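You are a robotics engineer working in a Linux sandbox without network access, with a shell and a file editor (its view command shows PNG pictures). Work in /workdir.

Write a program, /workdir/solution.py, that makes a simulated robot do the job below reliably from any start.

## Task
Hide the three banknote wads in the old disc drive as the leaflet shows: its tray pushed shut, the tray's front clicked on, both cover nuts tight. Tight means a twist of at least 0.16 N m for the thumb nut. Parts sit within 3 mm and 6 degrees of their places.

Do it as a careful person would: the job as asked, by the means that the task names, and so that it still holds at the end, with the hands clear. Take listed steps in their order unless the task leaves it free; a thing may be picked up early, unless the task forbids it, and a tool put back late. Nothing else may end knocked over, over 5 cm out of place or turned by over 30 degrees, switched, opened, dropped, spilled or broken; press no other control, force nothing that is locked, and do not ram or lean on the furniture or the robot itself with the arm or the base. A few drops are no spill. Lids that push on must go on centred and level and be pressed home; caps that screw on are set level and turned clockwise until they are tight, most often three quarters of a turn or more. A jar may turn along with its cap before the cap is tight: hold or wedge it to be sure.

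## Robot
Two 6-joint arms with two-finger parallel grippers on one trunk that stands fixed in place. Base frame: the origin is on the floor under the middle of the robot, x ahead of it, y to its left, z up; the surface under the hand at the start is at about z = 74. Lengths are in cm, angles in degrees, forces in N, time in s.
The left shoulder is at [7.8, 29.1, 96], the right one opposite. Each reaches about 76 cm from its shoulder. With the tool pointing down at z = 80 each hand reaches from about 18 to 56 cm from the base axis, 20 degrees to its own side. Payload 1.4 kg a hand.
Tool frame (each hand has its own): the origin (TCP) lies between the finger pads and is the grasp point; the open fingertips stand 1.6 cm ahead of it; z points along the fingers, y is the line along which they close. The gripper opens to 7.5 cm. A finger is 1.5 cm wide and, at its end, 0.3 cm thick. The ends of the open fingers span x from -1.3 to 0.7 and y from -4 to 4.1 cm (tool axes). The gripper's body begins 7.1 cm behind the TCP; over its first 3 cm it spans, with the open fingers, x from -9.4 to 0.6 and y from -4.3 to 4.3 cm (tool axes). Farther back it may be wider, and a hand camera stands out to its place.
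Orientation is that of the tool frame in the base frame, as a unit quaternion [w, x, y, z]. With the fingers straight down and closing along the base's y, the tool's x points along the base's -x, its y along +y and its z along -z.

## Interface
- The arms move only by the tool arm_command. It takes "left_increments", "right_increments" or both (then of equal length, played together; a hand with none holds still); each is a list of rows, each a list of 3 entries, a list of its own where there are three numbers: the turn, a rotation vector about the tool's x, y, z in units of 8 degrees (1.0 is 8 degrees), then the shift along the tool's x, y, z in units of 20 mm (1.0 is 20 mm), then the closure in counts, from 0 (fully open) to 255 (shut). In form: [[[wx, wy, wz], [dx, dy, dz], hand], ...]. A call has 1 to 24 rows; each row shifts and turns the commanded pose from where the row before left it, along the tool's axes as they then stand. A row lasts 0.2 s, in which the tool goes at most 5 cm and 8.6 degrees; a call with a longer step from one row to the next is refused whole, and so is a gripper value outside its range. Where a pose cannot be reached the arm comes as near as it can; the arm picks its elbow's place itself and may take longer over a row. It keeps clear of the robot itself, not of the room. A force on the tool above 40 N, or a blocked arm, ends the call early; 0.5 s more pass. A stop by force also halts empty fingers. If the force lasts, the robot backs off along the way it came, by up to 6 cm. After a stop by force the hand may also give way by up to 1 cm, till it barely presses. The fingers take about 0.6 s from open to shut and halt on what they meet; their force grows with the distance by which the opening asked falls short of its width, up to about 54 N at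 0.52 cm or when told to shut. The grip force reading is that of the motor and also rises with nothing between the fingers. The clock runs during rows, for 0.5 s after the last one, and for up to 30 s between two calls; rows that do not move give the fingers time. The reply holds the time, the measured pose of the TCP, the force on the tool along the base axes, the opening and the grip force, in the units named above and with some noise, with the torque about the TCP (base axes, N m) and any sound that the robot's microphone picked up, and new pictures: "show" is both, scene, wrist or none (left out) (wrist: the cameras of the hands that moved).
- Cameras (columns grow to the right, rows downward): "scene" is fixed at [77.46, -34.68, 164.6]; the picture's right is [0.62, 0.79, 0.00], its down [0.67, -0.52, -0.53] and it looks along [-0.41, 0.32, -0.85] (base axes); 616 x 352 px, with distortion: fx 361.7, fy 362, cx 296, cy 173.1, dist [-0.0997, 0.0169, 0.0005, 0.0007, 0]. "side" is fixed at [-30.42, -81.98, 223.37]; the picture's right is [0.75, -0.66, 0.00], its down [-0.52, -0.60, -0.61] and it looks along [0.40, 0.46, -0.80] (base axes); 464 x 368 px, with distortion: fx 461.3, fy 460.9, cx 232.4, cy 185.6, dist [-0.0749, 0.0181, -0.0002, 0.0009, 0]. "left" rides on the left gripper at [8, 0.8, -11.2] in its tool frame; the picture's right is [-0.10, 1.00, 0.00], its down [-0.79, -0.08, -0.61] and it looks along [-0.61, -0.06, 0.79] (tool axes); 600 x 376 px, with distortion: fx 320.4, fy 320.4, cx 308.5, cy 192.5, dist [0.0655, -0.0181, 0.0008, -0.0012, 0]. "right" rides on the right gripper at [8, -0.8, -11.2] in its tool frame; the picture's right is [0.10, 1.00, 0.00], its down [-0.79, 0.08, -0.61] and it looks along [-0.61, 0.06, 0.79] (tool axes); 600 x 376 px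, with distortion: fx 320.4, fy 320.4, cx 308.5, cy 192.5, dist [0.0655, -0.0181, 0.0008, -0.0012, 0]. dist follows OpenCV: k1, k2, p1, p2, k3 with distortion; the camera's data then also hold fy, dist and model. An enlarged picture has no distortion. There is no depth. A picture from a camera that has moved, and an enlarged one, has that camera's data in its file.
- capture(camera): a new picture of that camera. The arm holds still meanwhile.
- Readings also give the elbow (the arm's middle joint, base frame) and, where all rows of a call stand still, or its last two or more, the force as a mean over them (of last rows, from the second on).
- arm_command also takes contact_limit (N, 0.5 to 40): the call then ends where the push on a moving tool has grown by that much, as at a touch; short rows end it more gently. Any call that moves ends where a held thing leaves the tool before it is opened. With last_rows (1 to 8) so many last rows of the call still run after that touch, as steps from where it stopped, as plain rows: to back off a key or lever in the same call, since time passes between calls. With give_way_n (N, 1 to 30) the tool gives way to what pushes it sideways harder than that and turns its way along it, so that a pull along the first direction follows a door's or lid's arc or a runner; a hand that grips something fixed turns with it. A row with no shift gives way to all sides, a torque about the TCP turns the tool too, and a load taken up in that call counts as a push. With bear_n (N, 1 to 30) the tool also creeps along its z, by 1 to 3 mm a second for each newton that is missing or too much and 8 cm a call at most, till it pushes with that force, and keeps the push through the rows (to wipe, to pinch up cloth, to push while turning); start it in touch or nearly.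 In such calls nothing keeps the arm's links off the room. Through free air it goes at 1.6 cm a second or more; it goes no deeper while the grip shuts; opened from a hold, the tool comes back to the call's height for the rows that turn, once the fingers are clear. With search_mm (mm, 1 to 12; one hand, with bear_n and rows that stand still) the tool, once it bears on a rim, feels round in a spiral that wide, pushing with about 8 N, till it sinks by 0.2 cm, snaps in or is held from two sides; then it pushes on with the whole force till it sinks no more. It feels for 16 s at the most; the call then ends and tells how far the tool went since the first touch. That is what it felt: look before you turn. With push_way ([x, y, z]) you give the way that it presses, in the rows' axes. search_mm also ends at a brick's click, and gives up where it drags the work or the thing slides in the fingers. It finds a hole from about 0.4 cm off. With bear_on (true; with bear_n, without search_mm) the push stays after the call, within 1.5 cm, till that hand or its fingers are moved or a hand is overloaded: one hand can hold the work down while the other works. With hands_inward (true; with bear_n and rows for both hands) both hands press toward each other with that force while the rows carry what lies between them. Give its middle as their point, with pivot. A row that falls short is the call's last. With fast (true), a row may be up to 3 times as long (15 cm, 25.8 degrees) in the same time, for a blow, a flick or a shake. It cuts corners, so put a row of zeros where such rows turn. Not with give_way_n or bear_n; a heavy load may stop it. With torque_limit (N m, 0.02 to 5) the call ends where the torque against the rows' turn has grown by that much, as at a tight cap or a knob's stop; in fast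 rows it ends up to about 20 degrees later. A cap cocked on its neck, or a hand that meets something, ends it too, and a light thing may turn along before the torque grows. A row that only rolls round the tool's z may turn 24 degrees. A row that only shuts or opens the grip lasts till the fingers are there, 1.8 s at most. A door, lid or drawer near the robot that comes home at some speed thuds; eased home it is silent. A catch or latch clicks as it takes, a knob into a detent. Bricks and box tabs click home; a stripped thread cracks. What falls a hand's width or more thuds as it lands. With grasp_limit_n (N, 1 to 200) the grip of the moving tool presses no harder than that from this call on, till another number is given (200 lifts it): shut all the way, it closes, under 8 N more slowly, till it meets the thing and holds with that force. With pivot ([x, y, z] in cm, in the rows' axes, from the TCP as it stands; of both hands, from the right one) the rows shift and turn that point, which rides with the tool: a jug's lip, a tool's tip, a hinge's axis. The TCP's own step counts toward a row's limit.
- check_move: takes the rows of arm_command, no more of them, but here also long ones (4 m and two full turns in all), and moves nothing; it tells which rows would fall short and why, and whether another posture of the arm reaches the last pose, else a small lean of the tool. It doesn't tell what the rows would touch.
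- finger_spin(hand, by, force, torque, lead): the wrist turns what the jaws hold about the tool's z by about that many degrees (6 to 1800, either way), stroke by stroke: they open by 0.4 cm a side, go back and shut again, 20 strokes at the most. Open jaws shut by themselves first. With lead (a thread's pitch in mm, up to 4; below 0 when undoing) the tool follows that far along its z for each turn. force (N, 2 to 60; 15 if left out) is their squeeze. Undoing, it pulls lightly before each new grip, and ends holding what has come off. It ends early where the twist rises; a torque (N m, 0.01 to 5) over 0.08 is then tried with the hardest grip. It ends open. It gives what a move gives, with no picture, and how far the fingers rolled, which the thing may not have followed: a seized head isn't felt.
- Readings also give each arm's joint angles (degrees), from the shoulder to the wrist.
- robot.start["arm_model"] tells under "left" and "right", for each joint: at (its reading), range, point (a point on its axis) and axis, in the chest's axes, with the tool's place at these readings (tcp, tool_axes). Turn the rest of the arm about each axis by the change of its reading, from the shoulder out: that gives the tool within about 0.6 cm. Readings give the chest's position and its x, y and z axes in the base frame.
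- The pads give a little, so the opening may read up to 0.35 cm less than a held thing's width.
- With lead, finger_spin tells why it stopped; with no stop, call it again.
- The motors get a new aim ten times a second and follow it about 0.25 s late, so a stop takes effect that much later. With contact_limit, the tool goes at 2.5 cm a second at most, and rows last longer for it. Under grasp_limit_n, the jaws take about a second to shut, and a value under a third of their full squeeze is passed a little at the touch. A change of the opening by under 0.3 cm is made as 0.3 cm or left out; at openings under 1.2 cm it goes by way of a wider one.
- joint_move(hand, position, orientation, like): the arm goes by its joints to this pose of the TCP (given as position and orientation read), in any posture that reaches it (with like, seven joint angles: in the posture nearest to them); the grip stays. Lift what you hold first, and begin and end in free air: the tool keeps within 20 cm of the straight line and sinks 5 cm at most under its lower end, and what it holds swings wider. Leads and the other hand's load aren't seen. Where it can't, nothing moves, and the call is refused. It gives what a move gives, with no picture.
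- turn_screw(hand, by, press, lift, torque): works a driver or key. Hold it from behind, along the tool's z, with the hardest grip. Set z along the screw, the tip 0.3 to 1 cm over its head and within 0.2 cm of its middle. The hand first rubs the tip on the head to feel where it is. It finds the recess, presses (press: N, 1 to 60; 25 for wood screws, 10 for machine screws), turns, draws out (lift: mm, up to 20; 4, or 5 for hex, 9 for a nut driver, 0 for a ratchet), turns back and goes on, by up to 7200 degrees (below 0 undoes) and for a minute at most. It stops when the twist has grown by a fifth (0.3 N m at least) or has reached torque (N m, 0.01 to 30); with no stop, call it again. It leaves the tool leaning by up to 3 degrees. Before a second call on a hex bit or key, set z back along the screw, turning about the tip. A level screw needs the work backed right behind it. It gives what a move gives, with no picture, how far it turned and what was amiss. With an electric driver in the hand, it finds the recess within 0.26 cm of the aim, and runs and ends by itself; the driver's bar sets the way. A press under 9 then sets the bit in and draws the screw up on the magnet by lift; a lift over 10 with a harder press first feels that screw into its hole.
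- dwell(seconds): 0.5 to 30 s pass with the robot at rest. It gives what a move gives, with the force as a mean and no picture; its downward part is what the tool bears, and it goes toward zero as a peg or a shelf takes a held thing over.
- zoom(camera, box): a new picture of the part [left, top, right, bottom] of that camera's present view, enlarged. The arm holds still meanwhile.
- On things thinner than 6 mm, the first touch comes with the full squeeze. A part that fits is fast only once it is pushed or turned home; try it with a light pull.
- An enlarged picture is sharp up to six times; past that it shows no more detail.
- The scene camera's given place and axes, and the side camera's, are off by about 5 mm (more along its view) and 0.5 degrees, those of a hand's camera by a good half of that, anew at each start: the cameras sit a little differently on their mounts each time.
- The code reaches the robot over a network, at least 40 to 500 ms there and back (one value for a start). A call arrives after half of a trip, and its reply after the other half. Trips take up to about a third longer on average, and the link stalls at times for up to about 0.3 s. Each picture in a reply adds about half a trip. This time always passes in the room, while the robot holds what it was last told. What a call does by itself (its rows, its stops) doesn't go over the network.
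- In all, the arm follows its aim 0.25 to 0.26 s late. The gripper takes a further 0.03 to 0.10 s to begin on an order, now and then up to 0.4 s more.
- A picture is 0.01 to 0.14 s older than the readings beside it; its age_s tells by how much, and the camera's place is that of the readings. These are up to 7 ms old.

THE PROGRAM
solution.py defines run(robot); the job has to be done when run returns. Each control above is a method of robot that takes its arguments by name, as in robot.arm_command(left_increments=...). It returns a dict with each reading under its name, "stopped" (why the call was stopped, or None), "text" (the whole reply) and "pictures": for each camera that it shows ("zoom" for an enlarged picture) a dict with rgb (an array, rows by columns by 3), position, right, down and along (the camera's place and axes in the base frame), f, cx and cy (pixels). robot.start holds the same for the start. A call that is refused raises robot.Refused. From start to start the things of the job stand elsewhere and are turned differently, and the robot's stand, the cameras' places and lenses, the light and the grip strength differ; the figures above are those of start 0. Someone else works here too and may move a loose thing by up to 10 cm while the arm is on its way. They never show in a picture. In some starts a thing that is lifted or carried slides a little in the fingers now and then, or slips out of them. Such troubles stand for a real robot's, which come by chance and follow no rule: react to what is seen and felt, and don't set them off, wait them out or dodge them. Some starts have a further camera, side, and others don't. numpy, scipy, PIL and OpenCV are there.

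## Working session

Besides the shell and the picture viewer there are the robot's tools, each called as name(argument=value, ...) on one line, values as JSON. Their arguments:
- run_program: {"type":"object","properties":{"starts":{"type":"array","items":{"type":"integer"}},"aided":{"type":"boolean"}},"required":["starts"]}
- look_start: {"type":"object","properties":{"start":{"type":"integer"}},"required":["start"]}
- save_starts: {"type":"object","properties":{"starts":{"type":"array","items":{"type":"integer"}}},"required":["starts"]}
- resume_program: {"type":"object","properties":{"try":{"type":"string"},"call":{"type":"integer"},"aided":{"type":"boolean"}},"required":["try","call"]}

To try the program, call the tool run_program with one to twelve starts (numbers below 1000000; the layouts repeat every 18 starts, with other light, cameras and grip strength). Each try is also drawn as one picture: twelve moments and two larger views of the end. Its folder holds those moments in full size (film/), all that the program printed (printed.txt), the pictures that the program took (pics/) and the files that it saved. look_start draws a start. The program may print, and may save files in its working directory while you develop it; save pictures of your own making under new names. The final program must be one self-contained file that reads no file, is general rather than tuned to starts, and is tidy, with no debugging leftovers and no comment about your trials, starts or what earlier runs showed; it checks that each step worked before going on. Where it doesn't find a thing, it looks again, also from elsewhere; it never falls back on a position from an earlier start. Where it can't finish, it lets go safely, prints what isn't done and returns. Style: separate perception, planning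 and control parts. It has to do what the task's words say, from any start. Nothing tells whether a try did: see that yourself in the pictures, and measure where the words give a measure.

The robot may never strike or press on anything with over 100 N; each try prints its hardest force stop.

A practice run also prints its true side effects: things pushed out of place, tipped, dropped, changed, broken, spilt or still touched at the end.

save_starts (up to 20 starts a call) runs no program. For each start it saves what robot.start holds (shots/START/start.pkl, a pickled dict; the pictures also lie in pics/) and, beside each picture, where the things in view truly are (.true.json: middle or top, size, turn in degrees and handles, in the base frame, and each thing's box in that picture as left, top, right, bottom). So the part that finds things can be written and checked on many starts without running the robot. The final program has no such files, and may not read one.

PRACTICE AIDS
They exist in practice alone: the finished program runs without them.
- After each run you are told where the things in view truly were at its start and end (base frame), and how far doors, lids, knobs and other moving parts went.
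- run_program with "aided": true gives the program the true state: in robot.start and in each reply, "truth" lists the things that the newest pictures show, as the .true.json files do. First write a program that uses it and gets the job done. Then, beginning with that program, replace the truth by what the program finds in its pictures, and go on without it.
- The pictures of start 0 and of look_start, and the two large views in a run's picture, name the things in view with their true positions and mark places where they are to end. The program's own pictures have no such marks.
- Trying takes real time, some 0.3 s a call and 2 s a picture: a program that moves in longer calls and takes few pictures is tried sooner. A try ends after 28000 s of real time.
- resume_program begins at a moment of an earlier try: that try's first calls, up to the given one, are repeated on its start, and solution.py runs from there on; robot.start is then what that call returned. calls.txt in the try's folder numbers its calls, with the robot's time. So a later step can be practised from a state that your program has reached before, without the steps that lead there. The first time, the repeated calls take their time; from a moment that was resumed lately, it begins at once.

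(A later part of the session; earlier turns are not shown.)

```bash
cd /workdir && grep -n "=====\|Starting\|Stopped" runs/033_start60/log.txt | head -40; grep -n "=====\|Starting\|Stopped" runs/033_start59/log.txt | head -40; cat path.py
```

```text
3:===== 0 finding the parts call 0 cpu 5
19:===== 1 first thick wad into its pocket call 4 cpu 80
49:===== 2 second thick wad into its pocket call 89 cpu 83
54:Starting over: the pose is out of reach
56:Starting over: the pose is out of reach
58:Starting over: the pose is out of reach
60:Starting over: the pose is out of reach
62:Starting over: the pose is out of reach
64:Starting over: the pose is out of reach
66:Starting over: the pose is out of reach
68:Starting over: the pose is out of reach
70:Starting over: the pose is out of reach
71:Stopped: it went wrong again and again. Not done: second thick wad into its pocket; circuit card onto its posts; tray pushed shut; slim wad into the tray; tray front clicked on; cover on; first nut tight; second nut tight
73:Starting over: the pose is out of reach
75:Starting over: the pose is out of reach
77:Starting over: the pose is out of reach
79:Starting over: the pose is out of reach
81:Starting over: the pose is out of reach
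83:Starting over: the pose is out of reach
85:Starting over: the pose is out of reach
87:Starting over: the pose is out of reach
89:Starting over: the pose is out of reach
3:===== 0 finding the parts call 0 cpu 4
19:===== 1 first thick wad into its pocket call 4 cpu 78
62:===== 2 second thick wad into its pocket call 78 cpu 82
132:===== 3 circuit card onto its posts call 205 cpu 92
163:===== 4 tray pushed shut call 253 cpu 95
170:===== 5 slim wad into the tray call 298 cpu 95
195:===== 6 tray front clicked on call 328 cpu 97
260:===== 7 cover on call 427 cpu 104
264:Stopped: no hand can bring the cover to its place. Not done: cover on; first nut tight; second nut tight
from dev import *
R=pickle.load(open(f'runs/{sys.argv[1]}/rec.pkl','rb'));a,b=int(sys.argv[2]),int(sys.argv[3])
for n,name,T,q,aim,op in R['path']:
    if a<=n<=b:
        r=R['calls'][n-R['base']-1][2]
        print(n,name[0],T[:3,3],turn_vector(T[:3,:3]@DOWN.T),'lag',aim-q,'q',q.round(1),op,r[name+'_contact_force'],r[name+'_wrist_torque'],r[name+'_grip_force'])
```

```bash
cd /workdir && sed -n 19,56p runs/033_start60/log.txt | cut -c1-260; python3 path.py 033_start60 30 92 | cut -c1-200
```

```text
===== 1 first thick wad into its pocket call 4 cpu 80
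   4  seat thick wad
   4    fetch thick wad
   4      transfer thick wad -> (<left p15 h-0 w5.08> [0.00 -4.40 0.26 y-0.0 t0.0] True) (0) 
   4      pick thick wad <left p15 h-0 w5.08>
   7        look left 0.82 [ 0.19  0.01 -0.05 -0.04  0.11  0.06] wad:0.94/107[-14.01 19.69 -0.01 y-37.6 t0.1] wad:0.85/12 front:0.80/56 cover:0.92/72 nut:0.78/8 nut:0.58/14
   9        look left 0.83 [ 0.03 -0.01 -0.04 -0.01  0.1  -0.01] wad:0.93/108[-14.01 19.70 -0.01 y-37.5 t0.1] wad:0.91/24 front:0.87/42 cover:0.92/49
  11        settle [-14.24 19.87 3.64 y-37.5 t165.1] 0.15 -> None (1) [ 0.05 -0.02 -0.02 -0.1  -0.26  0.09]
  13        look left 0.83 [ 0.05  0.04 -0.    0.07  0.01  0.05] wad:0.92/108[-14.01 19.68 -0.02 y-37.5 t0.0] wad:0.91/24 front:0.86/38 cover:0.90/37
  14        settle [-14.24 19.85 1.82 y-37.5 t165.0] 0.09 2.00 -> None (1) [-0.01 -0.06  0.09 -0.28 -0.5  -0.07]
  15        shut 15 -> None (1) (5.05, 12.3)
  17        look left 0.80 [-0.04  0.   -0.04  0.03  0.08  0.08] wad*:0.93/75[-13.70 19.66 2.35 y-37.7 t3.8] wad:0.90/22 front:0.87/58 cover:0.91/57 nut:0.61/6
  17      pick  -> True (13) 
  17    fetch  -> [0.00 -4.40 0.26 y-0.0 t0.0] (13) 
  17    insert thick wad [0.00 -4.40 0.26 y-0.0 t0.0] 0.17
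  17      line_up thick wad [0.00 -4.40 0.26 y-0.0 t0.0] [[0.   0.   2.2 ] [0.   0.   0.85]]
  20        look left 0.81 [-0.39  0.12 -0.37  0.68  0.6  -0.48] wad*:0.77/75[-0.68 -4.51 2.92 y-0.5 t1.1] card:0.49/2
  23        settle [-0.08 -4.40 4.44 y0.3 t168.6] 0.15 4.12 3 -> None (3) [-0.32  0.06  0.03 -0.17 -0.22  0.06]
  24        look left 0.78 [-0.06  0.18 -0.04  0.    0.18  0.19] wad*:0.77/75[0.22 -4.26 2.39 y0.2 t0.5]
  28        settle [-0.08 -4.40 3.10 y0.3 t168.7] 0.15 4.12 3 -> None (4) [ 0.07  0.    0.19 -0.2  -0.73 -0.02]
  29        look left 0.79 [ 0.02 -0.07 -0.   -0.11 -0.02 -0.08] wad*:0.77/75[-0.06 -4.45 0.90 y-0.0 t0.8]
  39        settle [-0.08 -4.40 3.10 y0.3 t168.7] 0.06 4.12 -> None (10) [ 0.14  0.04 -0.02  0.23  0.43  0.16]
  40        look left 0.71 [ 0.31  0.13 -0.05  0.1  -0.26  0.14] wad*:0.77/75[0.22 -4.27 1.12 y-0.0 t0.7]
  50        settle [-0.08 -4.39 3.10 y0.3 t168.8] 0.06 4.12 -> None (10) [ 0.17 -0.23 -0.01 -0.63 -0.32  0.09]
  51        look left 0.73 [-0.09 -0.13 -0.01 -0.    0.1  -0.25] wad*:0.75/75[-0.14 -4.13 1.17 y0.0 t0.6]
  61        settle [-0.08 -4.39 3.10 y0.3 t168.8] 0.06 4.12 -> None (10) [-0.01 -0.08 -0.09  0.17  0.17 -0.08]
  85      lower [-0.08 -4.39 2.15 y0.3 t168.8] 4.12 -> 0.24 (24) [-0.3  -0.12 -0.24 -0.7  -0.45 -0.17]
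  85    insert  -> True (68) 
  85    release thick wad
  89    look left 0.81 [-0.54 -0.08 -0.01  0.01  0.91  0.01] wad:0.90/103[-0.10 -4.35 0.33 y0.1 t0.9] card:0.60/3 cover:0.00/3
===== 2 second thick wad into its pocket call 89 cpu 83
  89  seat thick wad
  89    fetch thick wad
  89      transfer thick wad -> (<left p10 h-0 w5.08> [0.00 2.60 0.26 y-0.0 t0.0] True) (0) 
  89      pick thick wad <left p10 h-0 w5.08>
Starting over: the pose is out of reach
  89  regroup 
Starting over: the pose is out of reach
30 l [-0.18 -4.34  3.  ] [  0.86 -10.58   0.2 ] lag [ 0.   -1.65  0.53 -0.22  0.44 -0.13] q [ 38.1  69.7  39.   59.2 100.   35.9] 5.05 [1.1, -0.9, -1.2] [-0.02, 0.0, 0.0] 12.5
31 l [ 0.02 -4.54  3.3 ] [  0.29 -11.27   0.19] lag [ 0.03 -1.16  0.01 -0.02  0.23 -0.12] q [ 38.2  69.1  39.6  58.3 100.   35.9] 5.05 [3.0, -3.5, -0.7] [0.05, -0.03, 0.0] 12.8
32 l [-0.38 -4.36  2.94] [  0.92 -10.66   0.15] lag [-0.16  0.31 -0.29  0.06  0.25 -0.15] q [ 38.3  69.1  40.6  58.3 100.1  36.1] 5.05 [-0.1, -1.9, -1.4] [0.03, 0.06, 0.0] 11.9
33 l [-0.32 -4.38  2.91] [  0.61 -11.06   0.19] lag [-0.32 -0.92 -1.32  0.24 -0.2  -0.56] q [ 38.2  68.3  42.   57.  100.1  36. ] 5.05 [6.0, -4.8, -0.8] [0.04, -0.06, -0.01] 11.7
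34 l [-0.03 -4.6   3.45] [ -0.09 -12.     0.28] lag [-0.36 -0.64 -1.1   0.4  -0.18 -0.56] q [ 38.2  67.4  42.7  56.2 100.1  36. ] 5.05 [5.5, -5.3, -1.6] [0.02, 0.04, 0.01] 12.5
35 l [-0.27 -4.29  2.72] [  0.2  -11.48   0.33] lag [-0.33  1.02 -2.64  1.78 -0.13 -0.52] q [ 38.1  67.3  44.6  55.  100.   36. ] 5.05 [-2.9, 1.7, -0.8] [-0.02, -0.01, 0.03] 12.2
36 l [-0.18 -4.27  3.09] [  0.21 -11.71   0.07] lag [-0.11 -0.94 -1.21  0.35 -0.08 -0.21] q [ 38.1  66.9  44.3  55.4 100.2  35.7] 5.05 [4.9, -4.0, -1.1] [0.02, 0.01, -0.02] 12.0
37 l [-0.04 -4.43  3.18] [ -0.4  -11.89   0.48] lag [-0.01  0.68 -1.23  0.37 -0.02  0.06] q [38.1 66.9 44.3 55.  99.8 36. ] 5.05 [-2.1, 2.3, -0.6] [-0.02, -0.01, -0.03] 12.2
38 l [-0.14 -4.22  2.95] [  0.22 -11.73   0.36] lag [ 0.07  0.66 -1.25  0.78  0.28 -0.48] q [ 38.1  67.1  44.5  55.1 100.2  35.9] 5.05 [4.8, -3.1, -0.6] [0.01, 0.02, 0.04] 12.6
39 l [-0.22 -4.45  3.12] [  0.08 -11.76   0.1 ] lag [-0.04 -0.92 -0.94 -0.01 -0.39 -0.24] q [ 38.3  67.   44.   55.6 100.1  35.9] 5.05 [-1.5, 2.1, -1.3] [0.06, 0.0, 0.0] 12.5
40 l [-0.19 -4.39  3.16] [  0.07 -11.66   0.14] lag [ 0.01 -0.61 -0.61 -0.05 -0.1  -0.16] q [ 38.3  67.1  43.8  55.8 100.   35.8] 5.05 [0.1, 0.4, 0.0] [-0.04, -0.01, -0.01] 12.8
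41 l [-0.16 -4.28  3.29] [  0.15 -11.52   0.25] lag [ 0.1   0.89 -1.27  0.49 -0.43  0.19] q [38.4 67.  44.  56.2 99.8 35.9] 5.05 [0.0, 0.4, -1.0] [-0.02, -0.04, -0.02] 12.2
42 l [ 0.   -4.45  3.21] [ -0.22 -11.9    0.31] lag [ 0.02  0.96 -1.29  0.22 -0.14 -0.08] q [38.4 67.  44.  55.6 99.7 36. ] 5.05 [-0.7, 1.9, -0.3] [0.01, -0.03, 0.04] 12.5
43 l [-0.09 -4.19  3.15] [  0.03 -11.4    0.36] lag [ 0.09  0.89 -1.06  0.47  0.22 -0.02] q [38.2 67.1 44.  56.1 99.6 35.9] 5.05 [1.2, -1.4, -1.0] [0.03, 0.05, 0.02] 12.4
44 l [ 0.18 -4.43  3.22] [ -0.19 -12.11   0.39] lag [ 0.22  0.76 -0.75  0.2   0.11  0.06] q [38.4 67.3 43.4 55.7 99.8 36. ] 5.05 [1.2, -0.4, 0.2] [0.01, 0.04, 0.02] 12.0
45 l [-0.11 -4.45  3.22] [ -0.05 -11.59   0.23] lag [ 0.13  1.   -1.12  0.84 -0.24  0.  ] q [38.5 67.3 43.5 56.2 99.7 36. ] 5.05 [-0.2, -0.3, -0.3] [-0.01, -0.05, 0.01] 12.8
46 l [-0.05 -4.45  3.14] [  0.23 -11.76   0.08] lag [-0.1   0.69 -0.43  0.05 -0.04 -0.04] q [ 38.4  67.6  42.9  56.5 100.   35.9] 5.05 [-4.6, 3.5, -0.5] [-0.03, -0.02, -0.02] 12.3
47 l [-0.16 -4.55  3.19] [  0.04 -11.47   0.23] lag [-0.25  0.62 -0.39  0.39 -0.3   0.04] q [38.4 67.7 42.6 56.7 99.7 36.1] 5.05 [3.5, -2.1, -0.5] [0.03, 0.03, -0.03] 12.4
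48 l [-0.12 -4.23  3.14] [  0.44 -11.41   0.13] lag [-0.23  1.05 -1.17  0.4   0.04 -0.18] q [38.2 67.6 43.1 56.7 99.9 35.8] 5.05 [-1.0, 1.2, 0.4] [-0.03, 0.02, -0.01] 12.2
49 l [-0.06 -4.53  3.09] [  0.02 -11.39   0.21] lag [-0.1   0.34  0.13 -0.53 -0.3   0.21] q [38.3 68.1 42.  57.1 99.6 36. ] 5.05 [-6.0, 3.7, 0.8] [-0.03, -0.04, -0.02] 12.3
50 l [-0.25 -4.16  3.1 ] [  0.94 -10.89   0.11] lag [-0.13 -0.45 -0.07 -0.44 -0.01  0.03] q [ 38.3  68.2  41.7  58.2 100.   35.9] 5.05 [-3.3, 3.5, -0.2] [-0.05, -0.01, 0.03] 12.1
51 l [-0.11 -4.    3.17] [  0.73 -10.87   0.47] lag [ 0.08 -0.09 -0.52  0.02  0.14 -0.08] q [38.1 68.  42.  57.9 99.8 35.9] 5.05 [-2.5, 1.6, 0.4] [-0.01, -0.02, 0.02] 12.8
52 l [-0.16 -4.53  3.2 ] [  0.21 -11.13   0.01] lag [ 0.02  0.53  0.02 -0.92 -0.21  0.15] q [38.4 68.3 41.4 57.8 99.6 35.9] 5.05 [-0.2, -0.6, -0.4] [0.03, 0.03, -0.03] 12.4
53 l [-0.21 -4.55  3.12] [  0.3  -11.18   0.16] lag [-0.33  0.84 -0.54  0.05  0.16  0.02] q [38.3 68.2 41.8 57.4 99.8 36.2] 5.05 [2.5, -2.0, -0.5] [-0.01, 0.02, -0.02] 12.3
54 l [ 0.12 -4.2   2.92] [  0.22 -11.22   0.37] lag [-0.14 -0.15 -0.45  0.26  0.1  -0.14] q [37.8 68.3 41.9 57.  99.7 35.8] 5.05 [1.2, -1.6, -0.9] [0.02, -0.02, 0.03] 12.2
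55 l [-0.08 -4.17  2.88] [  0.4  -11.     0.46] lag [ 0.26 -0.91 -0.86  0.63 -0.02  0.27] q [38.1 68.1 42.5 57.  99.7 36. ] 5.05 [1.1, -1.4, -1.3] [-0.01, 0.02, -0.01] 12.8
56 l [ 0.01 -4.33  3.13] [  0.06 -11.47   0.36] lag [ 0.33 -0.7  -1.16  0.45 -0.11 -0.13] q [38.3 67.6 42.9 56.5 99.7 36. ] 5.05 [-0.5, 1.0, -0.2] [0.0, -0.01, 0.01] 12.1
57 l [-0.25 -4.37  2.76] [ -0.02 -11.06   0.21] lag [ 0.21  0.62 -1.65  1.08  0.09  0.03] q [38.3 67.6 43.9 55.9 99.5 36. ] 5.05 [-0.5, 1.6, 0.5] [0.02, -0.01, -0.06] 12.5
58 l [-0.12 -4.38  3.2 ] [  0.22 -11.61   0.19] lag [ 0.04 -0.81 -0.96  0.19  0.16  0.05] q [ 38.3  67.2  43.4  56.4 100.   36. ] 5.05 [4.6, -4.0, -1.4] [-0.04, 0.07, -0.02] 12.4
59 l [-0.14 -4.53  3.24] [ -0.27 -11.57   0.12] lag [-0.11  1.06 -1.36  0.45 -0.11  0.1 ] q [38.2 67.1 43.8 55.9 99.5 36. ] 5.05 [-3.1, 4.0, -0.3] [0.0, 0.0, 0.0] 12.7
60 l [ 0.03 -4.33  3.18] [  0.16 -11.66   0.34] lag [-0.11  0.67 -0.44  0.02  0.18  0.13] q [ 38.1  67.5  43.   56.5 100.   36. ] 5.05 [-0.5, 1.0, -0.9] [-0.03, 0.0, -0.04] 12.5
61 l [-0.07 -4.32  3.2 ] [  0.11 -11.35   0.34] lag [ 0.09  0.9  -0.8   0.25 -0.3   0.04] q [38.1 67.5 43.  56.7 99.7 36. ] 5.05 [-2.9, 3.0, 0.0] [0.0, 0.01, -0.01] 12.0
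62 l [-0.04 -4.41  3.27] [ -0.03 -11.46   0.25] lag [ 0.14  0.7  -0.67  0.03 -0.03  0.02] q [38.2 67.6 42.8 56.7 99.7 36. ] 5.05 [-0.9, 1.2, -0.4] [-0.01, 0.03, 0.0] 12.0
63 l [-0.03 -4.41  3.05] [  0.02 -11.34   0.23] lag [ 0.1   0.81 -0.54 -0.16  0.27  0.16] q [38.2 68.  42.5 56.8 99.7 35.9] 5.05 [0.4, 0.2, -0.3] [-0.01, 0.01, -0.01] 12.4
64 l [-0.01 -4.32  2.77] [  0.29 -11.07   0.49] lag [ 0.15  0.52  0.03 -0.56  0.29  0.01] q [38.1 68.6 41.7 57.2 99.7 36.1] 5.05 [-3.7, 3.8, -0.2] [0.0, 0.01, -0.03] 13.2
65 l [ 0.04 -4.41  2.98] [  0.12 -11.3    0.4 ] lag [ 0.23  0.6  -0.7   0.28  0.04 -0.35] q [38.2 68.4 41.8 57.1 99.7 36.1] 5.05 [-4.3, 3.2, -1.2] [-0.01, -0.03, 0.02] 12.1
66 l [-0.01 -4.42  3.  ] [  0.16 -11.22   0.38] lag [ 0.2   0.25 -0.48  0.54  0.1  -0.24] q [38.2 68.4 41.6 57.2 99.7 36.1] 5.05 [0.4, -1.1, -0.5] [0.01, -0.01, 0.04] 12.3
67 l [-0.01 -4.43  2.69] [  0.16 -11.09   0.25] lag [ 0.14  0.74 -0.5  -0.05  0.27 -0.17] q [38.2 68.8 41.6 57.1 99.6 36. ] 5.05 [-4.6, 3.5, 0.7] [-0.03, -0.03, 0.0] 12.3
68 l [-0.   -4.44  2.64] [  0.4  -11.22   0.22] lag [ 0.08  0.96 -0.18 -0.35  0.18  0.09] q [38.2 69.  41.3 57.2 99.9 36. ] 5.05 [-4.9, 3.9, 1.0] [-0.02, -0.06, -0.08] 12.2
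69 l [-0.1  -4.56  2.59] [  0.1  -10.96   0.17] lag [-0.03  1.17 -0.29  0.1  -0.05 -0.05] q [38.2 69.1 41.3 57.2 99.5 36. ] 5.05 [1.7, 0.0, 0.3] [0.03, 0.02, -0.03] 12.2
70 l [ 0.15 -4.31  2.22] [  0.59 -10.92   0.32] lag [-0.17  0.2   1.2  -0.51  1.07 -0.24] q [37.9 70.2 39.9 57.8 99.9 35.9] 5.05 [-3.2, 2.9, 0.2] [-0.09, 0.01, -0.02] 12.5
71 l [ 0.03 -4.61  2.78] [  0.25 -10.79   0.37] lag [ 0.1  -0.65  1.06 -0.64 -0.    0.07] q [38.3 70.  38.8 58.9 99.5 36.2] 5.05 [4.2, -2.6, -1.2] [0.01, 0.02, -0.04] 12.3
72 l [-0.12 -4.32  2.94] [  0.9  -10.42   0.32] lag [ 0.03 -0.78  0.15 -0.17  0.3  -0.41] q [38.2 69.9 38.6 59.8 99.8 36.1] 5.05 [-3.5, 3.8, -1.5] [-0.03, -0.04, -0.03] 12.1
73 l [ 0.28 -4.38  2.86] [  0.67 -10.71   0.31] lag [ 0.19 -0.06  1.91 -1.36 -0.09 -0.12] q [38.  71.1 36.5 60.4 99.8 35.9] 5.05 [1.0, -0.3, -0.5] [0.01, -0.01, 0.03] 11.8
74 l [ 0.   -4.35  2.57] [ 0.71 -9.79  0.23] lag [ 0.74  0.39  1.52  0.07 -0.32  0.26] q [38.1 71.7 36.  61.  99.2 35.8] 5.05 [-4.8, 4.8, 1.2] [-0.08, 0.02, 0.01] 12.5
75 l [ 0.38 -4.42  2.34] [  0.87 -10.33   0.44] lag [ 0.57 -0.22  2.24 -1.18  0.31  0.27] q [38.1 73.  34.  61.5 99.7 35.9] 5.05 [1.7, -1.3, 0.4] [0.0, 0.02, 0.01] 12.5
76 l [ 0.18 -4.66  2.93] [  1.16 -10.32   0.15] lag [ 0.27 -1.65  3.   -1.73  0.04  0.1 ] q [ 38.4  73.3  31.9  63.4 100.   36.1] 5.05 [4.4, -3.7, -0.6] [0.04, 0.01, -0.02] 12.4
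77 l [ 0.14 -4.47  3.51] [ 1.14 -9.74  0.19] lag [ 0.08 -1.45  2.42 -1.37 -0.14  0.04] q [38.1 73.5 30.2 65.3 99.6 35.9] 5.05 [2.4, -2.1, -1.0] [-0.02, 0.02, 0.03] 12.4
78 l [ 0.01 -4.49  3.51] [ 1.4  -9.75  0.1 ] lag [ 0.15 -0.91  0.03  0.31  0.24  0.21] q [38.3 73.3 30.5 65.2 99.8 36. ] 5.05 [2.2, -2.2, 0.1] [-0.01, 0.0, 0.0] 12.3
79 l [-0.02 -4.42  3.17] [ 1.55 -9.71  0.03] lag [-0.01  0.72 -0.46 -0.02 -0.15  0.1 ] q [38.2 73.4 31.4 64.6 99.9 35.9] 5.05 [1.3, -1.6, -0.1] [0.0, 0.07, 0.0] 12.2
80 l [ 0.01 -4.27  2.69] [ 1.57 -9.22  0.35] lag [ 0.11  0.05  0.9  -0.89 -0.13  0.16] q [38.  74.1 30.9 64.7 99.6 36. ] 5.05 [-4.2, 3.8, -0.4] [0.0, -0.02, -0.01] 11.9
81 l [ 0.09 -4.37  2.66] [ 1.57 -9.76  0.17] lag [ 0.26 -0.26 -0.21 -0.27  0.1  -0.11] q [38.2 73.7 31.7 63.9 99.9 35.9] 5.05 [-1.5, 1.3, 1.9] [-0.06, 0.01, -0.03] 12.2
82 l [-0.39 -4.58  2.59] [ 1.19 -9.24  0.11] lag [ 0.33  1.73 -1.55  1.36 -1.17 -0.25] q [38.6 72.6 34.3 62.6 99.3 36.2] 5.05 [4.0, -1.3, 2.6] [-0.03, 0.06, 0.03] 12.0
83 l [-0.12 -4.36  2.51] [  1.87 -10.07  -0.21] lag [-0.56 -0.74  0.82 -0.91  0.82 -0.57] q [ 38.2  72.4  34.6  62.2 100.4  35.8] 5.05 [5.0, -4.5, 0.8] [-0.05, 0.13, 0.02] 12.0
84 l [-0.31 -4.46  2.54] [ 1.25 -9.94  0.05] lag [-0.48  2.04 -2.19  0.54 -0.32  0.19] q [38.2 71.3 37.1 60.6 99.8 36.1] 5.05 [2.8, -2.4, 2.6] [-0.04, -0.03, -0.04] 11.9
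85 l [ 0.22 -4.28  2.39] [  1.   -10.73   0.35] lag [-0.82  0.96 -0.22 -0.17  1.53 -0.58] q [ 37.8  71.2  37.6  59.5 100.1  35.9] 5.05 [-6.2, 2.1, 0.5] [-0.08, 0.0, -0.03] 12.3
86 l [ 0.22 -4.44  2.63] [  0.76 -10.91   0.2 ] lag [-0.19  0.24 -0.59  0.23  0.11  0.04] q [ 38.   70.9  37.5  59.5 100.   35.9] 5.05 [2.6, -1.6, -1.0] [-0.01, -0.03, -0.04] 12.5
87 l [ 0.35 -4.43  2.98] [  0.75 -11.06   0.34] lag [-0.15  0.18  0.37 -0.58  0.04 -0.01] q [ 37.9  71.   36.5  60.3 100.   35.9] 5.86 [-2.6, 2.2, 0.3] [-0.01, 0.01, -0.04] 0.1
88 l [ 0.68 -4.13  6.  ] [  0.76 -11.29   0.61] lag [ 0.3   0.79 -1.31  0.82 -0.09  0.16] q [ 37.7  70.8  30.3  66.5 100.2  35.7] 5.86 [-3.7, 2.2, 0.0] [-0.02, 0.01, 0.0] 0.1
89 l [ 0.54 -4.31  5.91] [  0.78 -11.24   0.33] lag [ 0.09  0.25 -0.85  0.6  -0.07  0.12] q [ 37.8  70.9  30.1  66.6 100.2  35.7] 5.86 [1.7, -1.5, 0.1] [-0.03, 0.05, -0.01] 0.1
```

```bash
cd /workdir && awk '/===== 8/{f=1} f' runs/033_start61/log.txt | cut -c1-250 | grep -v "regroup\|Starting over: the pose" | head -150
```

```text
===== 8 first nut tight call 428 cpu 108
 428  screw_on thumb nut
 428    start_thread thumb nut
 428      fetch thumb nut
 428        transfer thumb nut -> (<right p10 h-60 w2.3> [-5.20 8.70 4.40 y90.0 t0.0] True) (0) 
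 428        pick thumb nut <right p10 h-60 w2.3>
 431          look right 0.78 [-0.11 -0.12 -0.03 -0.24  0.23 -0.11] front:0.88/47 cover:0.91/37 nut:0.83/30[-14.05 -13.54 0.02 y0.0 t0.0] nut:0.82/24
 433          look right 0.74 [ 0.01  0.07 -0.    0.08 -0.04  0.12] front:0.87/47 cover:0.93/31 nut:0.84/34[-14.05 -13.54 0.02 y0.0 t0.0] nut:0.80/27
 434          settle [-14.15 -13.38 3.79 y-60.0 t170.0] 0.15 -> None (0) [ 0.13  0.04  0.03 -0.04 -0.24 -0.08]
 436          look right 0.71 [-0.   -0.03 -0.01 -0.05  0.01 -0.01] front:0.87/31 cover:0.92/26 nut:0.83/36[-14.06 -13.53 0.02 y0.0 t0.1] nut:0.70/5
 440          settle [-14.15 -13.36 1.99 y-60.0 t170.0] 0.09 2.00 -> None (4) [-0.04 -0.04 -0.04 -0.04 -0.1   0.02]
 441          shut 60 -> None (1) (2.23, 50.8)
 443          look right 0.76 [-0.01 -0.06 -0.01 -0.15 -0.02 -0.04] front:0.86/48 cover:0.94/36 nut*:0.91/25[-13.72 -13.32 2.62 y0.2 t0.4] nut:0.71/10
 443        pick  -> True (15) 
 443      fetch  -> [-5.20 8.70 4.40 y90.0 t0.0] (15) 
 443      line_up thumb nut [-5.20 8.70 4.40 y90.0 t0.0] [[0.   0.   2.2 ] [0.   0.   1.25]]
 445        look right 0.66 [-0.02 -0.05 -0.04 -0.15  0.02 -0.09] cover:0.77/76 nut*:0.90/25[-5.30 8.79 7.80 y89.8 t0.2]
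 447        settle [-5.37 8.61 8.58 y30.0 t170.1] 0.15 1.16 3 -> None (2) [ 0.09  0.07 -0.03  0.44 -0.29  0.12]
 448        look right 0.70 [-0.03  0.03 -0.01 -0.03 -0.03  0.03] cover:0.80/69 nut*:0.90/25[-5.34 8.70 6.38 y90.0 t0.3]
 450        settle [-5.36 8.61 7.62 y30.0 t170.1] 0.15 1.16 3 -> None (2) [-0.   -0.02 -0.29  0.17  0.03  0.02]
 451        look right 0.70 [-0.02  0.   -0.    0.    0.01 -0.03] cover:0.82/68 nut*:0.91/25[-5.28 8.70 5.83 y89.9 t0.4]
 454        settle [-5.35 8.61 7.61 y30.0 t170.0] 0.06 1.16 -> None (3) [ 0.    0.06  0.09  0.32 -0.34  0.09]
 455        look right 0.69 [-0.05  0.01 -0.01 -0.06  0.03  0.04] cover:0.82/67 nut*:0.90/25[-5.25 8.63 5.55 y90.0 t0.5]
 455      try_thread thumb nut [-5.20 8.70 4.40 y90.0 t0.0]
 465        lower [-5.35 8.62 6.86 y30.0 t170.1] 0 0.06 -> 0.18 (10) [ 0.07  0.02 -0.18  0.34 -0.46  0.05]
 477        is_tied  -> True (4) 
 477      try_thread  -> True (22) 
 477      release thumb nut
 480    run_down thumb nut
 480      stroke thumb nut -> (<left p0 h-0 w2.3> 70 150) (0) 
 485      look left 0.82 [ 0.06 -0.    0.03 -0.04 -0.07 -0.04] cover:0.86/65 nut:0.90/34[-5.25 8.68 4.97 y-0.0 t0.1]
 486      settle [-5.25 8.68 8.45 y70.0 t180.0] 0.15 1 3 -> None (1) [ 0.01  0.12 -0.17 -0.1  -0.    0.2 ]
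 488      look left 0.77 [-0.04 -0.02  0.03  0.    0.07 -0.05] cover:0.79/63 nut:0.84/37[-5.24 8.69 4.98 y-0.0 t0.2]
 489      settle [-5.24 8.69 6.86 y70.0 t180.0] 0.12 1 4 -> None (1) [-0.08 -0.   -0.17 -0.05  0.07  0.02]
 490      shut 30 -> None (1) (2.27, 30.0)
 491      turn_against ([-5.24 8.69 6.71 y63.5 t180.0]) 0.15 -> False (1) twist -0.00
 496      look left 0.77 [0.01 0.05 0.   0.04 0.03 0.06] cover:0.77/64 nut:0.85/37[-5.23 8.65 4.93 y0.0 t0.3]
 497      settle [-5.23 8.65 6.81 y70.0 t180.0] 0.12 1 4 -> None (1) [-0.02 -0.06  0.03 -0.12 -0.12 -0.06]
 498      shut 30 -> None (1) (2.3, 29.5)
 499      turn_against ([-5.23 8.65 6.66 y63.5 t180.0]) 0.15 -> False (1) twist 0.02
 504      look left 0.78 [-0.03 -0.02 -0.    0.01  0.04 -0.04] cover:0.77/61 nut:0.88/37[-5.21 8.67 4.91 y0.0 t0.4]
 504      settle [-5.21 8.67 6.79 y70.0 t180.0] 0.12 1 4 -> None (0) [ 0.03  0.11  0.12 -0.02  0.06  0.11]
 505      shut 30 -> None (1) (2.3, 29.1)
 506      turn_against ([-5.21 8.67 6.64 y63.5 t180.0]) 0.15 -> False (1) twist 0.06
 511      look left 0.76 [-0.02 -0.02 -0.    0.01  0.   -0.04] cover:0.78/61 nut:0.88/37[-5.18 8.71 4.88 y0.0 t0.5]
 511      settle [-5.18 8.71 6.76 y70.0 t180.0] 0.12 1 4 -> None (0) [ 0.03  0.1  -0.1   0.18  0.19  0.1 ]
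 512      shut 30 -> None (1) (2.27, 29.2)
 513      turn_against ([-5.18 8.71 6.61 y63.5 t180.0]) 0.15 -> False (1) twist 0.08
 518      look left 0.78 [ 0.01  0.01  0.01  0.01 -0.03  0.02] cover:0.78/63 nut:0.89/38[-5.18 8.68 4.84 y0.0 t0.6]
 518      settle [-5.18 8.68 6.72 y70.0 t180.0] 0.12 1 4 -> None (0) [-0.05 -0.06  0.09  0.04 -0.02 -0.06]
 519      shut 30 -> None (1) (2.2, 29.0)
 520      turn_against ([-5.18 8.68 6.57 y63.5 t180.0]) 0.15 -> False (1) twist 0.04
 525      look left 0.77 [-0.01 -0.01  0.01  0.   -0.   -0.02] cover:0.78/62 nut:0.86/38[-5.17 8.69 4.79 y0.0 t0.7]
 526      settle [-5.17 8.69 6.67 y70.0 t180.0] 0.12 1 4 -> None (1) [-0.05 -0.03  0.03  0.02 -0.02  0.06]
 527      shut 30 -> None (1) (2.23, 28.4)
 528      turn_against ([-5.17 8.69 6.52 y63.5 t180.0]) 0.15 -> False (1) twist 0.01
 533      look left 0.76 [-0.01 -0.01 -0.   -0.01  0.03 -0.03] cover:0.77/59 nut:0.88/38[-5.15 8.70 4.76 y0.0 t0.8]
 533      settle [-5.15 8.70 6.64 y70.0 t180.0] 0.12 1 4 -> None (0) [-0.08 -0.07  0.07 -0.03  0.05  0.28]
 534      shut 30 -> None (1) (2.27, 28.8)
 535      turn_against ([-5.15 8.70 6.49 y63.5 t180.0]) 0.15 -> False (1) twist 0.05
 540      look left 0.77 [-0.01  0.    0.01 -0.    0.02 -0.01] cover:0.78/61 nut:0.87/38[-5.15 8.69 4.72 y0.0 t0.8]
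 541      settle [-5.15 8.69 6.60 y70.0 t180.0] 0.12 1 4 -> None (1) [-0.11  0.   -0.04  0.07  0.28  0.07]
 542      shut 30 -> None (1) (2.27, 27.8)
 543      turn_against ([-5.15 8.69 6.45 y63.5 t180.0]) 0.15 -> False (1) twist 0.05
 548      look left 0.77 [-0.   -0.    0.    0.    0.   -0.02] cover:0.78/63 nut:0.87/38[-5.14 8.70 4.68 y0.0 t0.9]
 549      settle [-5.14 8.70 6.56 y70.0 t180.0] 0.12 1 4 -> None (1) [-0.11 -0.04  0.06  0.12  0.02  0.05]
 550      shut 30 -> None (1) (2.27, 28.7)
 551      turn_against ([-5.14 8.70 6.41 y63.5 t180.0]) 0.15 -> False (1) twist 0.07
 556      look left 0.76 [ 0.02  0.01  0.01 -0.   -0.02  0.03] cover:0.77/61 nut:0.82/38[-5.16 8.68 4.64 y0.0 t0.9]
 557      settle [-5.16 8.68 6.52 y70.0 t180.0] 0.12 1 4 -> None (1) [-0.08 -0.02  0.05 -0.09 -0.25 -0.02]
 558      shut 30 -> None (1) (2.27, 28.6)
 559      turn_against ([-5.16 8.68 6.37 y63.5 t180.0]) 0.15 -> False (1) twist 0.04
 564      look left 0.77 [ 0.02 -0.03  0.01 -0.03 -0.04 -0.04] cover:0.76/59 nut:0.88/38[-5.18 8.71 4.60 y0.0 t0.9]
 564      settle [-5.18 8.71 6.48 y70.0 t180.0] 0.12 1 4 -> None (0) [-0.02 -0.1   0.11  0.01  0.1  -0.11]
 565      shut 30 -> None (1) (2.27, 29.6)
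 566      turn_against ([-5.18 8.71 6.33 y63.5 t180.0]) 0.15 -> False (1) twist 0.04
 571      look left 0.75 [-0.03  0.01 -0.01  0.02  0.06 -0.02] cover:0.76/59 nut:0.82/38[-5.15 8.71 4.57 y0.0 t1.0]
 573      settle [-5.15 8.71 6.45 y70.0 t180.0] 0.12 1 4 -> None (2) [ 0.03 -0.02  0.04 -0.15 -0.17  0.22]
 574      shut 30 -> None (1) (2.27, 29.3)
 575      turn_against ([-5.15 8.71 6.30 y63.5 t180.0]) 0.15 -> False (1) twist 0.04
 580      look left 0.76 [-0.01 -0.04  0.   -0.04 -0.01 -0.05] cover:0.76/60 nut:0.90/38[-5.14 8.76 4.54 y0.0 t1.0]
 581      settle [-5.14 8.76 6.42 y70.0 t180.0] 0.12 1 4 -> None (1) [ 0.04 -0.04  0.03  0.01  0.06  0.08]
 582      shut 30 -> None (1) (2.27, 29.2)
 583      turn_against ([-5.14 8.76 6.27 y63.5 t180.0]) 0.15 -> False (1) twist 0.08
 588      look left 0.74 [-0.   -0.01  0.01 -0.02 -0.02 -0.02] cover:0.77/60 nut:0.83/38[-5.13 8.77 4.51 y0.0 t1.0]
 589      settle [-5.13 8.77 6.39 y70.0 t180.0] 0.12 1 4 -> None (1) [ 0.04 -0.02  0.08  0.1  -0.02 -0.  ]
 590      shut 30 -> None (1) (2.27, 29.0)
 591      turn_against ([-5.13 8.77 6.24 y63.5 t180.0]) 0.15 -> False (1) twist 0.02
 596      look left 0.76 [ 0.01  0.04  0.    0.06 -0.01  0.04] cover:0.74/59 nut:0.87/38[-5.16 8.70 4.44 y0.0 t1.0]
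 596      settle [-5.16 8.70 6.32 y70.0 t180.0] 0.12 1 4 -> None (0) [-0.03 -0.1   0.06 -0.04 -0.09 -0.27]
 597      shut 30 -> None (1) (2.27, 29.0)
 598        STOPPED stopped in row 9 (left hand): the torque grew by the amount asked; the commanded pose is now the measured one
 598      turn_against ([-5.16 8.70 6.17 y63.5 t180.0]) 0.15 -> True (1) twist -0.05
 602      look left 0.76 [ 0.01  0.01  0.01 -0.    0.    0.02] cover:0.76/59 nut:0.87/38[-5.16 8.68 4.43 y0.0 t1.1]
 603      settle [-5.16 8.68 6.31 y70.0 t180.0] 0.12 1 4 -> None (1) [-0.01 -0.02  0.03  0.    0.09 -0.5 ]
 604      shut 60 -> None (1) (2.23, 51.4)
 623      wring [-5.16  8.68  4.43] 0.36 -> 0.25 (19) twist 0.29
 627      look left 0.75 [ 0.03  0.03  0.01  0.03 -0.04  0.05] cover:0.71/61 nut:0.87/38[-5.20 8.64 4.41 y0.0 t1.1]
 628      settle [-5.20 8.64 6.29 y70.0 t180.0] 0.12 1 4 -> None (1) [ 0.04 -0.1   0.1   0.14  0.1  -0.42]
 629      shut 30 -> None (1) (2.27, 29.4)
 630        STOPPED stopped in row 3 (left hand): the torque grew by the amount asked; the commanded pose is now the measured one
 630      turn_against ([-5.20 8.64 6.14 y63.5 t180.0]) 0.15 -> True (1) twist -0.08
 634      look left 0.76 [ 0.01 -0.    0.   -0.02 -0.    0.02] cover:0.76/58 nut:0.80/37[-5.20 8.63 4.41 y0.0 t1.1]
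 636      settle [-5.20 8.63 6.29 y70.0 t180.0] 0.12 1 4 -> None (2) [ 0.1   0.05  0.09  0.06 -0.1  -0.6 ]
 637      shut 60 -> None (1) (2.23, 50.7)
 654      wring [-5.2   8.63  4.41] 0.36 -> 0.36 (17) twist 0.38
===== 9 second nut tight call 657 cpu 115
 657  screw_on thumb nut
 657    start_thread thumb nut
 657      fetch thumb nut
 657        transfer thumb nut -> (<right p30 h90 w2.3> [5.20 8.70 4.40 y-30.0 t0.0] True) (0) 
 657        pick thumb nut <right p30 h90 w2.3>
 661          look right 0.69 [ 0.01  0.07  0.04  0.28 -0.05  0.04] wad:0.22/9 front:0.63/88 cover:0.92/36 nut:0.53/5 nut:0.77/32[-14.04 -19.56 0.01 y0.0 t0.0]
 663          look right 0.64 [ 0.03 -0.02 -0.01  0.01  0.05 -0.15] wad:0.00/5 card:0.19/19 wad:0.09/1 front:0.64/58 cover:0.84/19 nut:0.38/3 nut:0.75/34[-14.05 -19.56 0.02 y-0.0 t0.0]
 664          settle [-14.05 -20.11 3.82 y90.0 t150.0] 0.15 -> None (0) [ 0.13  0.06 -0.01  0.14 -0.5   0.28]
 666          look right 0.59 [ 0.01 -0.02 -0.01 -0.04  0.02 -0.09] wad:0.00/1 card:0.11/25 front:0.65/74 cover:0.80/20 nut:0.78/36[-14.05 -19.57 0.02 y-0.0 t0.0]
 669          settle [-14.05 -20.12 2.02 y90.0 t150.0] 0.09 2.00 -> None (3) [ 0.05  0.    0.09 -0.01 -0.31 -0.09]
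 670          shut 60 -> None (1) (2.2, 51.3)
 672          look right 0.58 [ 0.01  0.04  0.02  0.12 -0.08  0.12] wad:0.00/7 card:0.12/23 front:0.62/103 cover:0.88/49 nut*:0.79/25[-13.72 -19.53 2.84 y0.1 t1.1]
 672        pick  -> True (15) 
 672      fetch  -> [5.20 8.70 4.40 y-30.0 t0.0] (15) 
 672      line_up thumb nut [5.20 8.70 4.40 y-30.0 t0.0] [[0.   0.   2.2 ] [0.   0.   1.25]]
 675        look right 0.66 [ 0.   -0.02  0.   -0.15 -0.13  0.13] cover:0.84/41 nut:0.76/37 nut*:0.80/25[5.43 8.56 7.98 y-29.7 t0.4]
 678        settle [4.97 8.29 8.51 y60.1 t150.7] 0.15 1.16 3 -> None (3) [-0.01  0.05  0.16  0.31 -0.47 -0.01]
 679        look right 0.74 [ 0.03 -0.05 -0.09 -0.07 -0.   -0.07] cover:0.83/36 nut:0.77/35 nut*:0.81/25[5.22 8.59 6.33 y-30.0 t0.5]
 681        settle [4.98 8.30 7.56 y60.1 t150.9] 0.15 1.16 3 -> None (2) [ 0.04 -0.03 -0.15  0.25 -0.55 -0.24]
 682        look right 0.75 [ 0.    0.01  0.02 -0.   -0.02 -0.02] cover:0.81/38 nut:0.77/34 nut*:0.79/26[5.18 8.67 5.83 y-29.9 t0.4]
 682      try_thread thumb nut [5.20 8.70 4.40 y-30.0 t0.0]
 692        lower [4.98 8.31 6.81 y60.1 t151.1] 0 0.06 -> 0.20 (10) [-0.01  0.   -0.2   0.27 -0.41  0.01]
 703        is_tied  -> False (3) 
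 703      try_thread  -> False (21) 
 703      fetch thumb nut
 703      fetch  -> [5.20 8.70 4.40 y-30.0 t0.0] (0) 
 703      line_up thumb nut [5.17 8.73 4.40 y-30.0 t0.0] [[0.   0.   1.25]]
 704        look right 0.72 [-0.04 -0.02 -0.05 -0.07  0.1   0.  ] cover:0.73/32 nut*:0.86/24[5.69 9.03 6.13 y-77.5 t10.3]
Stopped: it went wrong again and again. Not done: second nut tight
 706  clear_hands 
 706    place_aside thumb nut -> [-13.00 -5.00 0.00 y-30.0 t0.0] (0) 
 706    set_down thumb nut [-13.00 -5.00 0.00 y-30.0 t0.0]
The hands are not clear: it went wrong again and again
end 706 cpu 147
```

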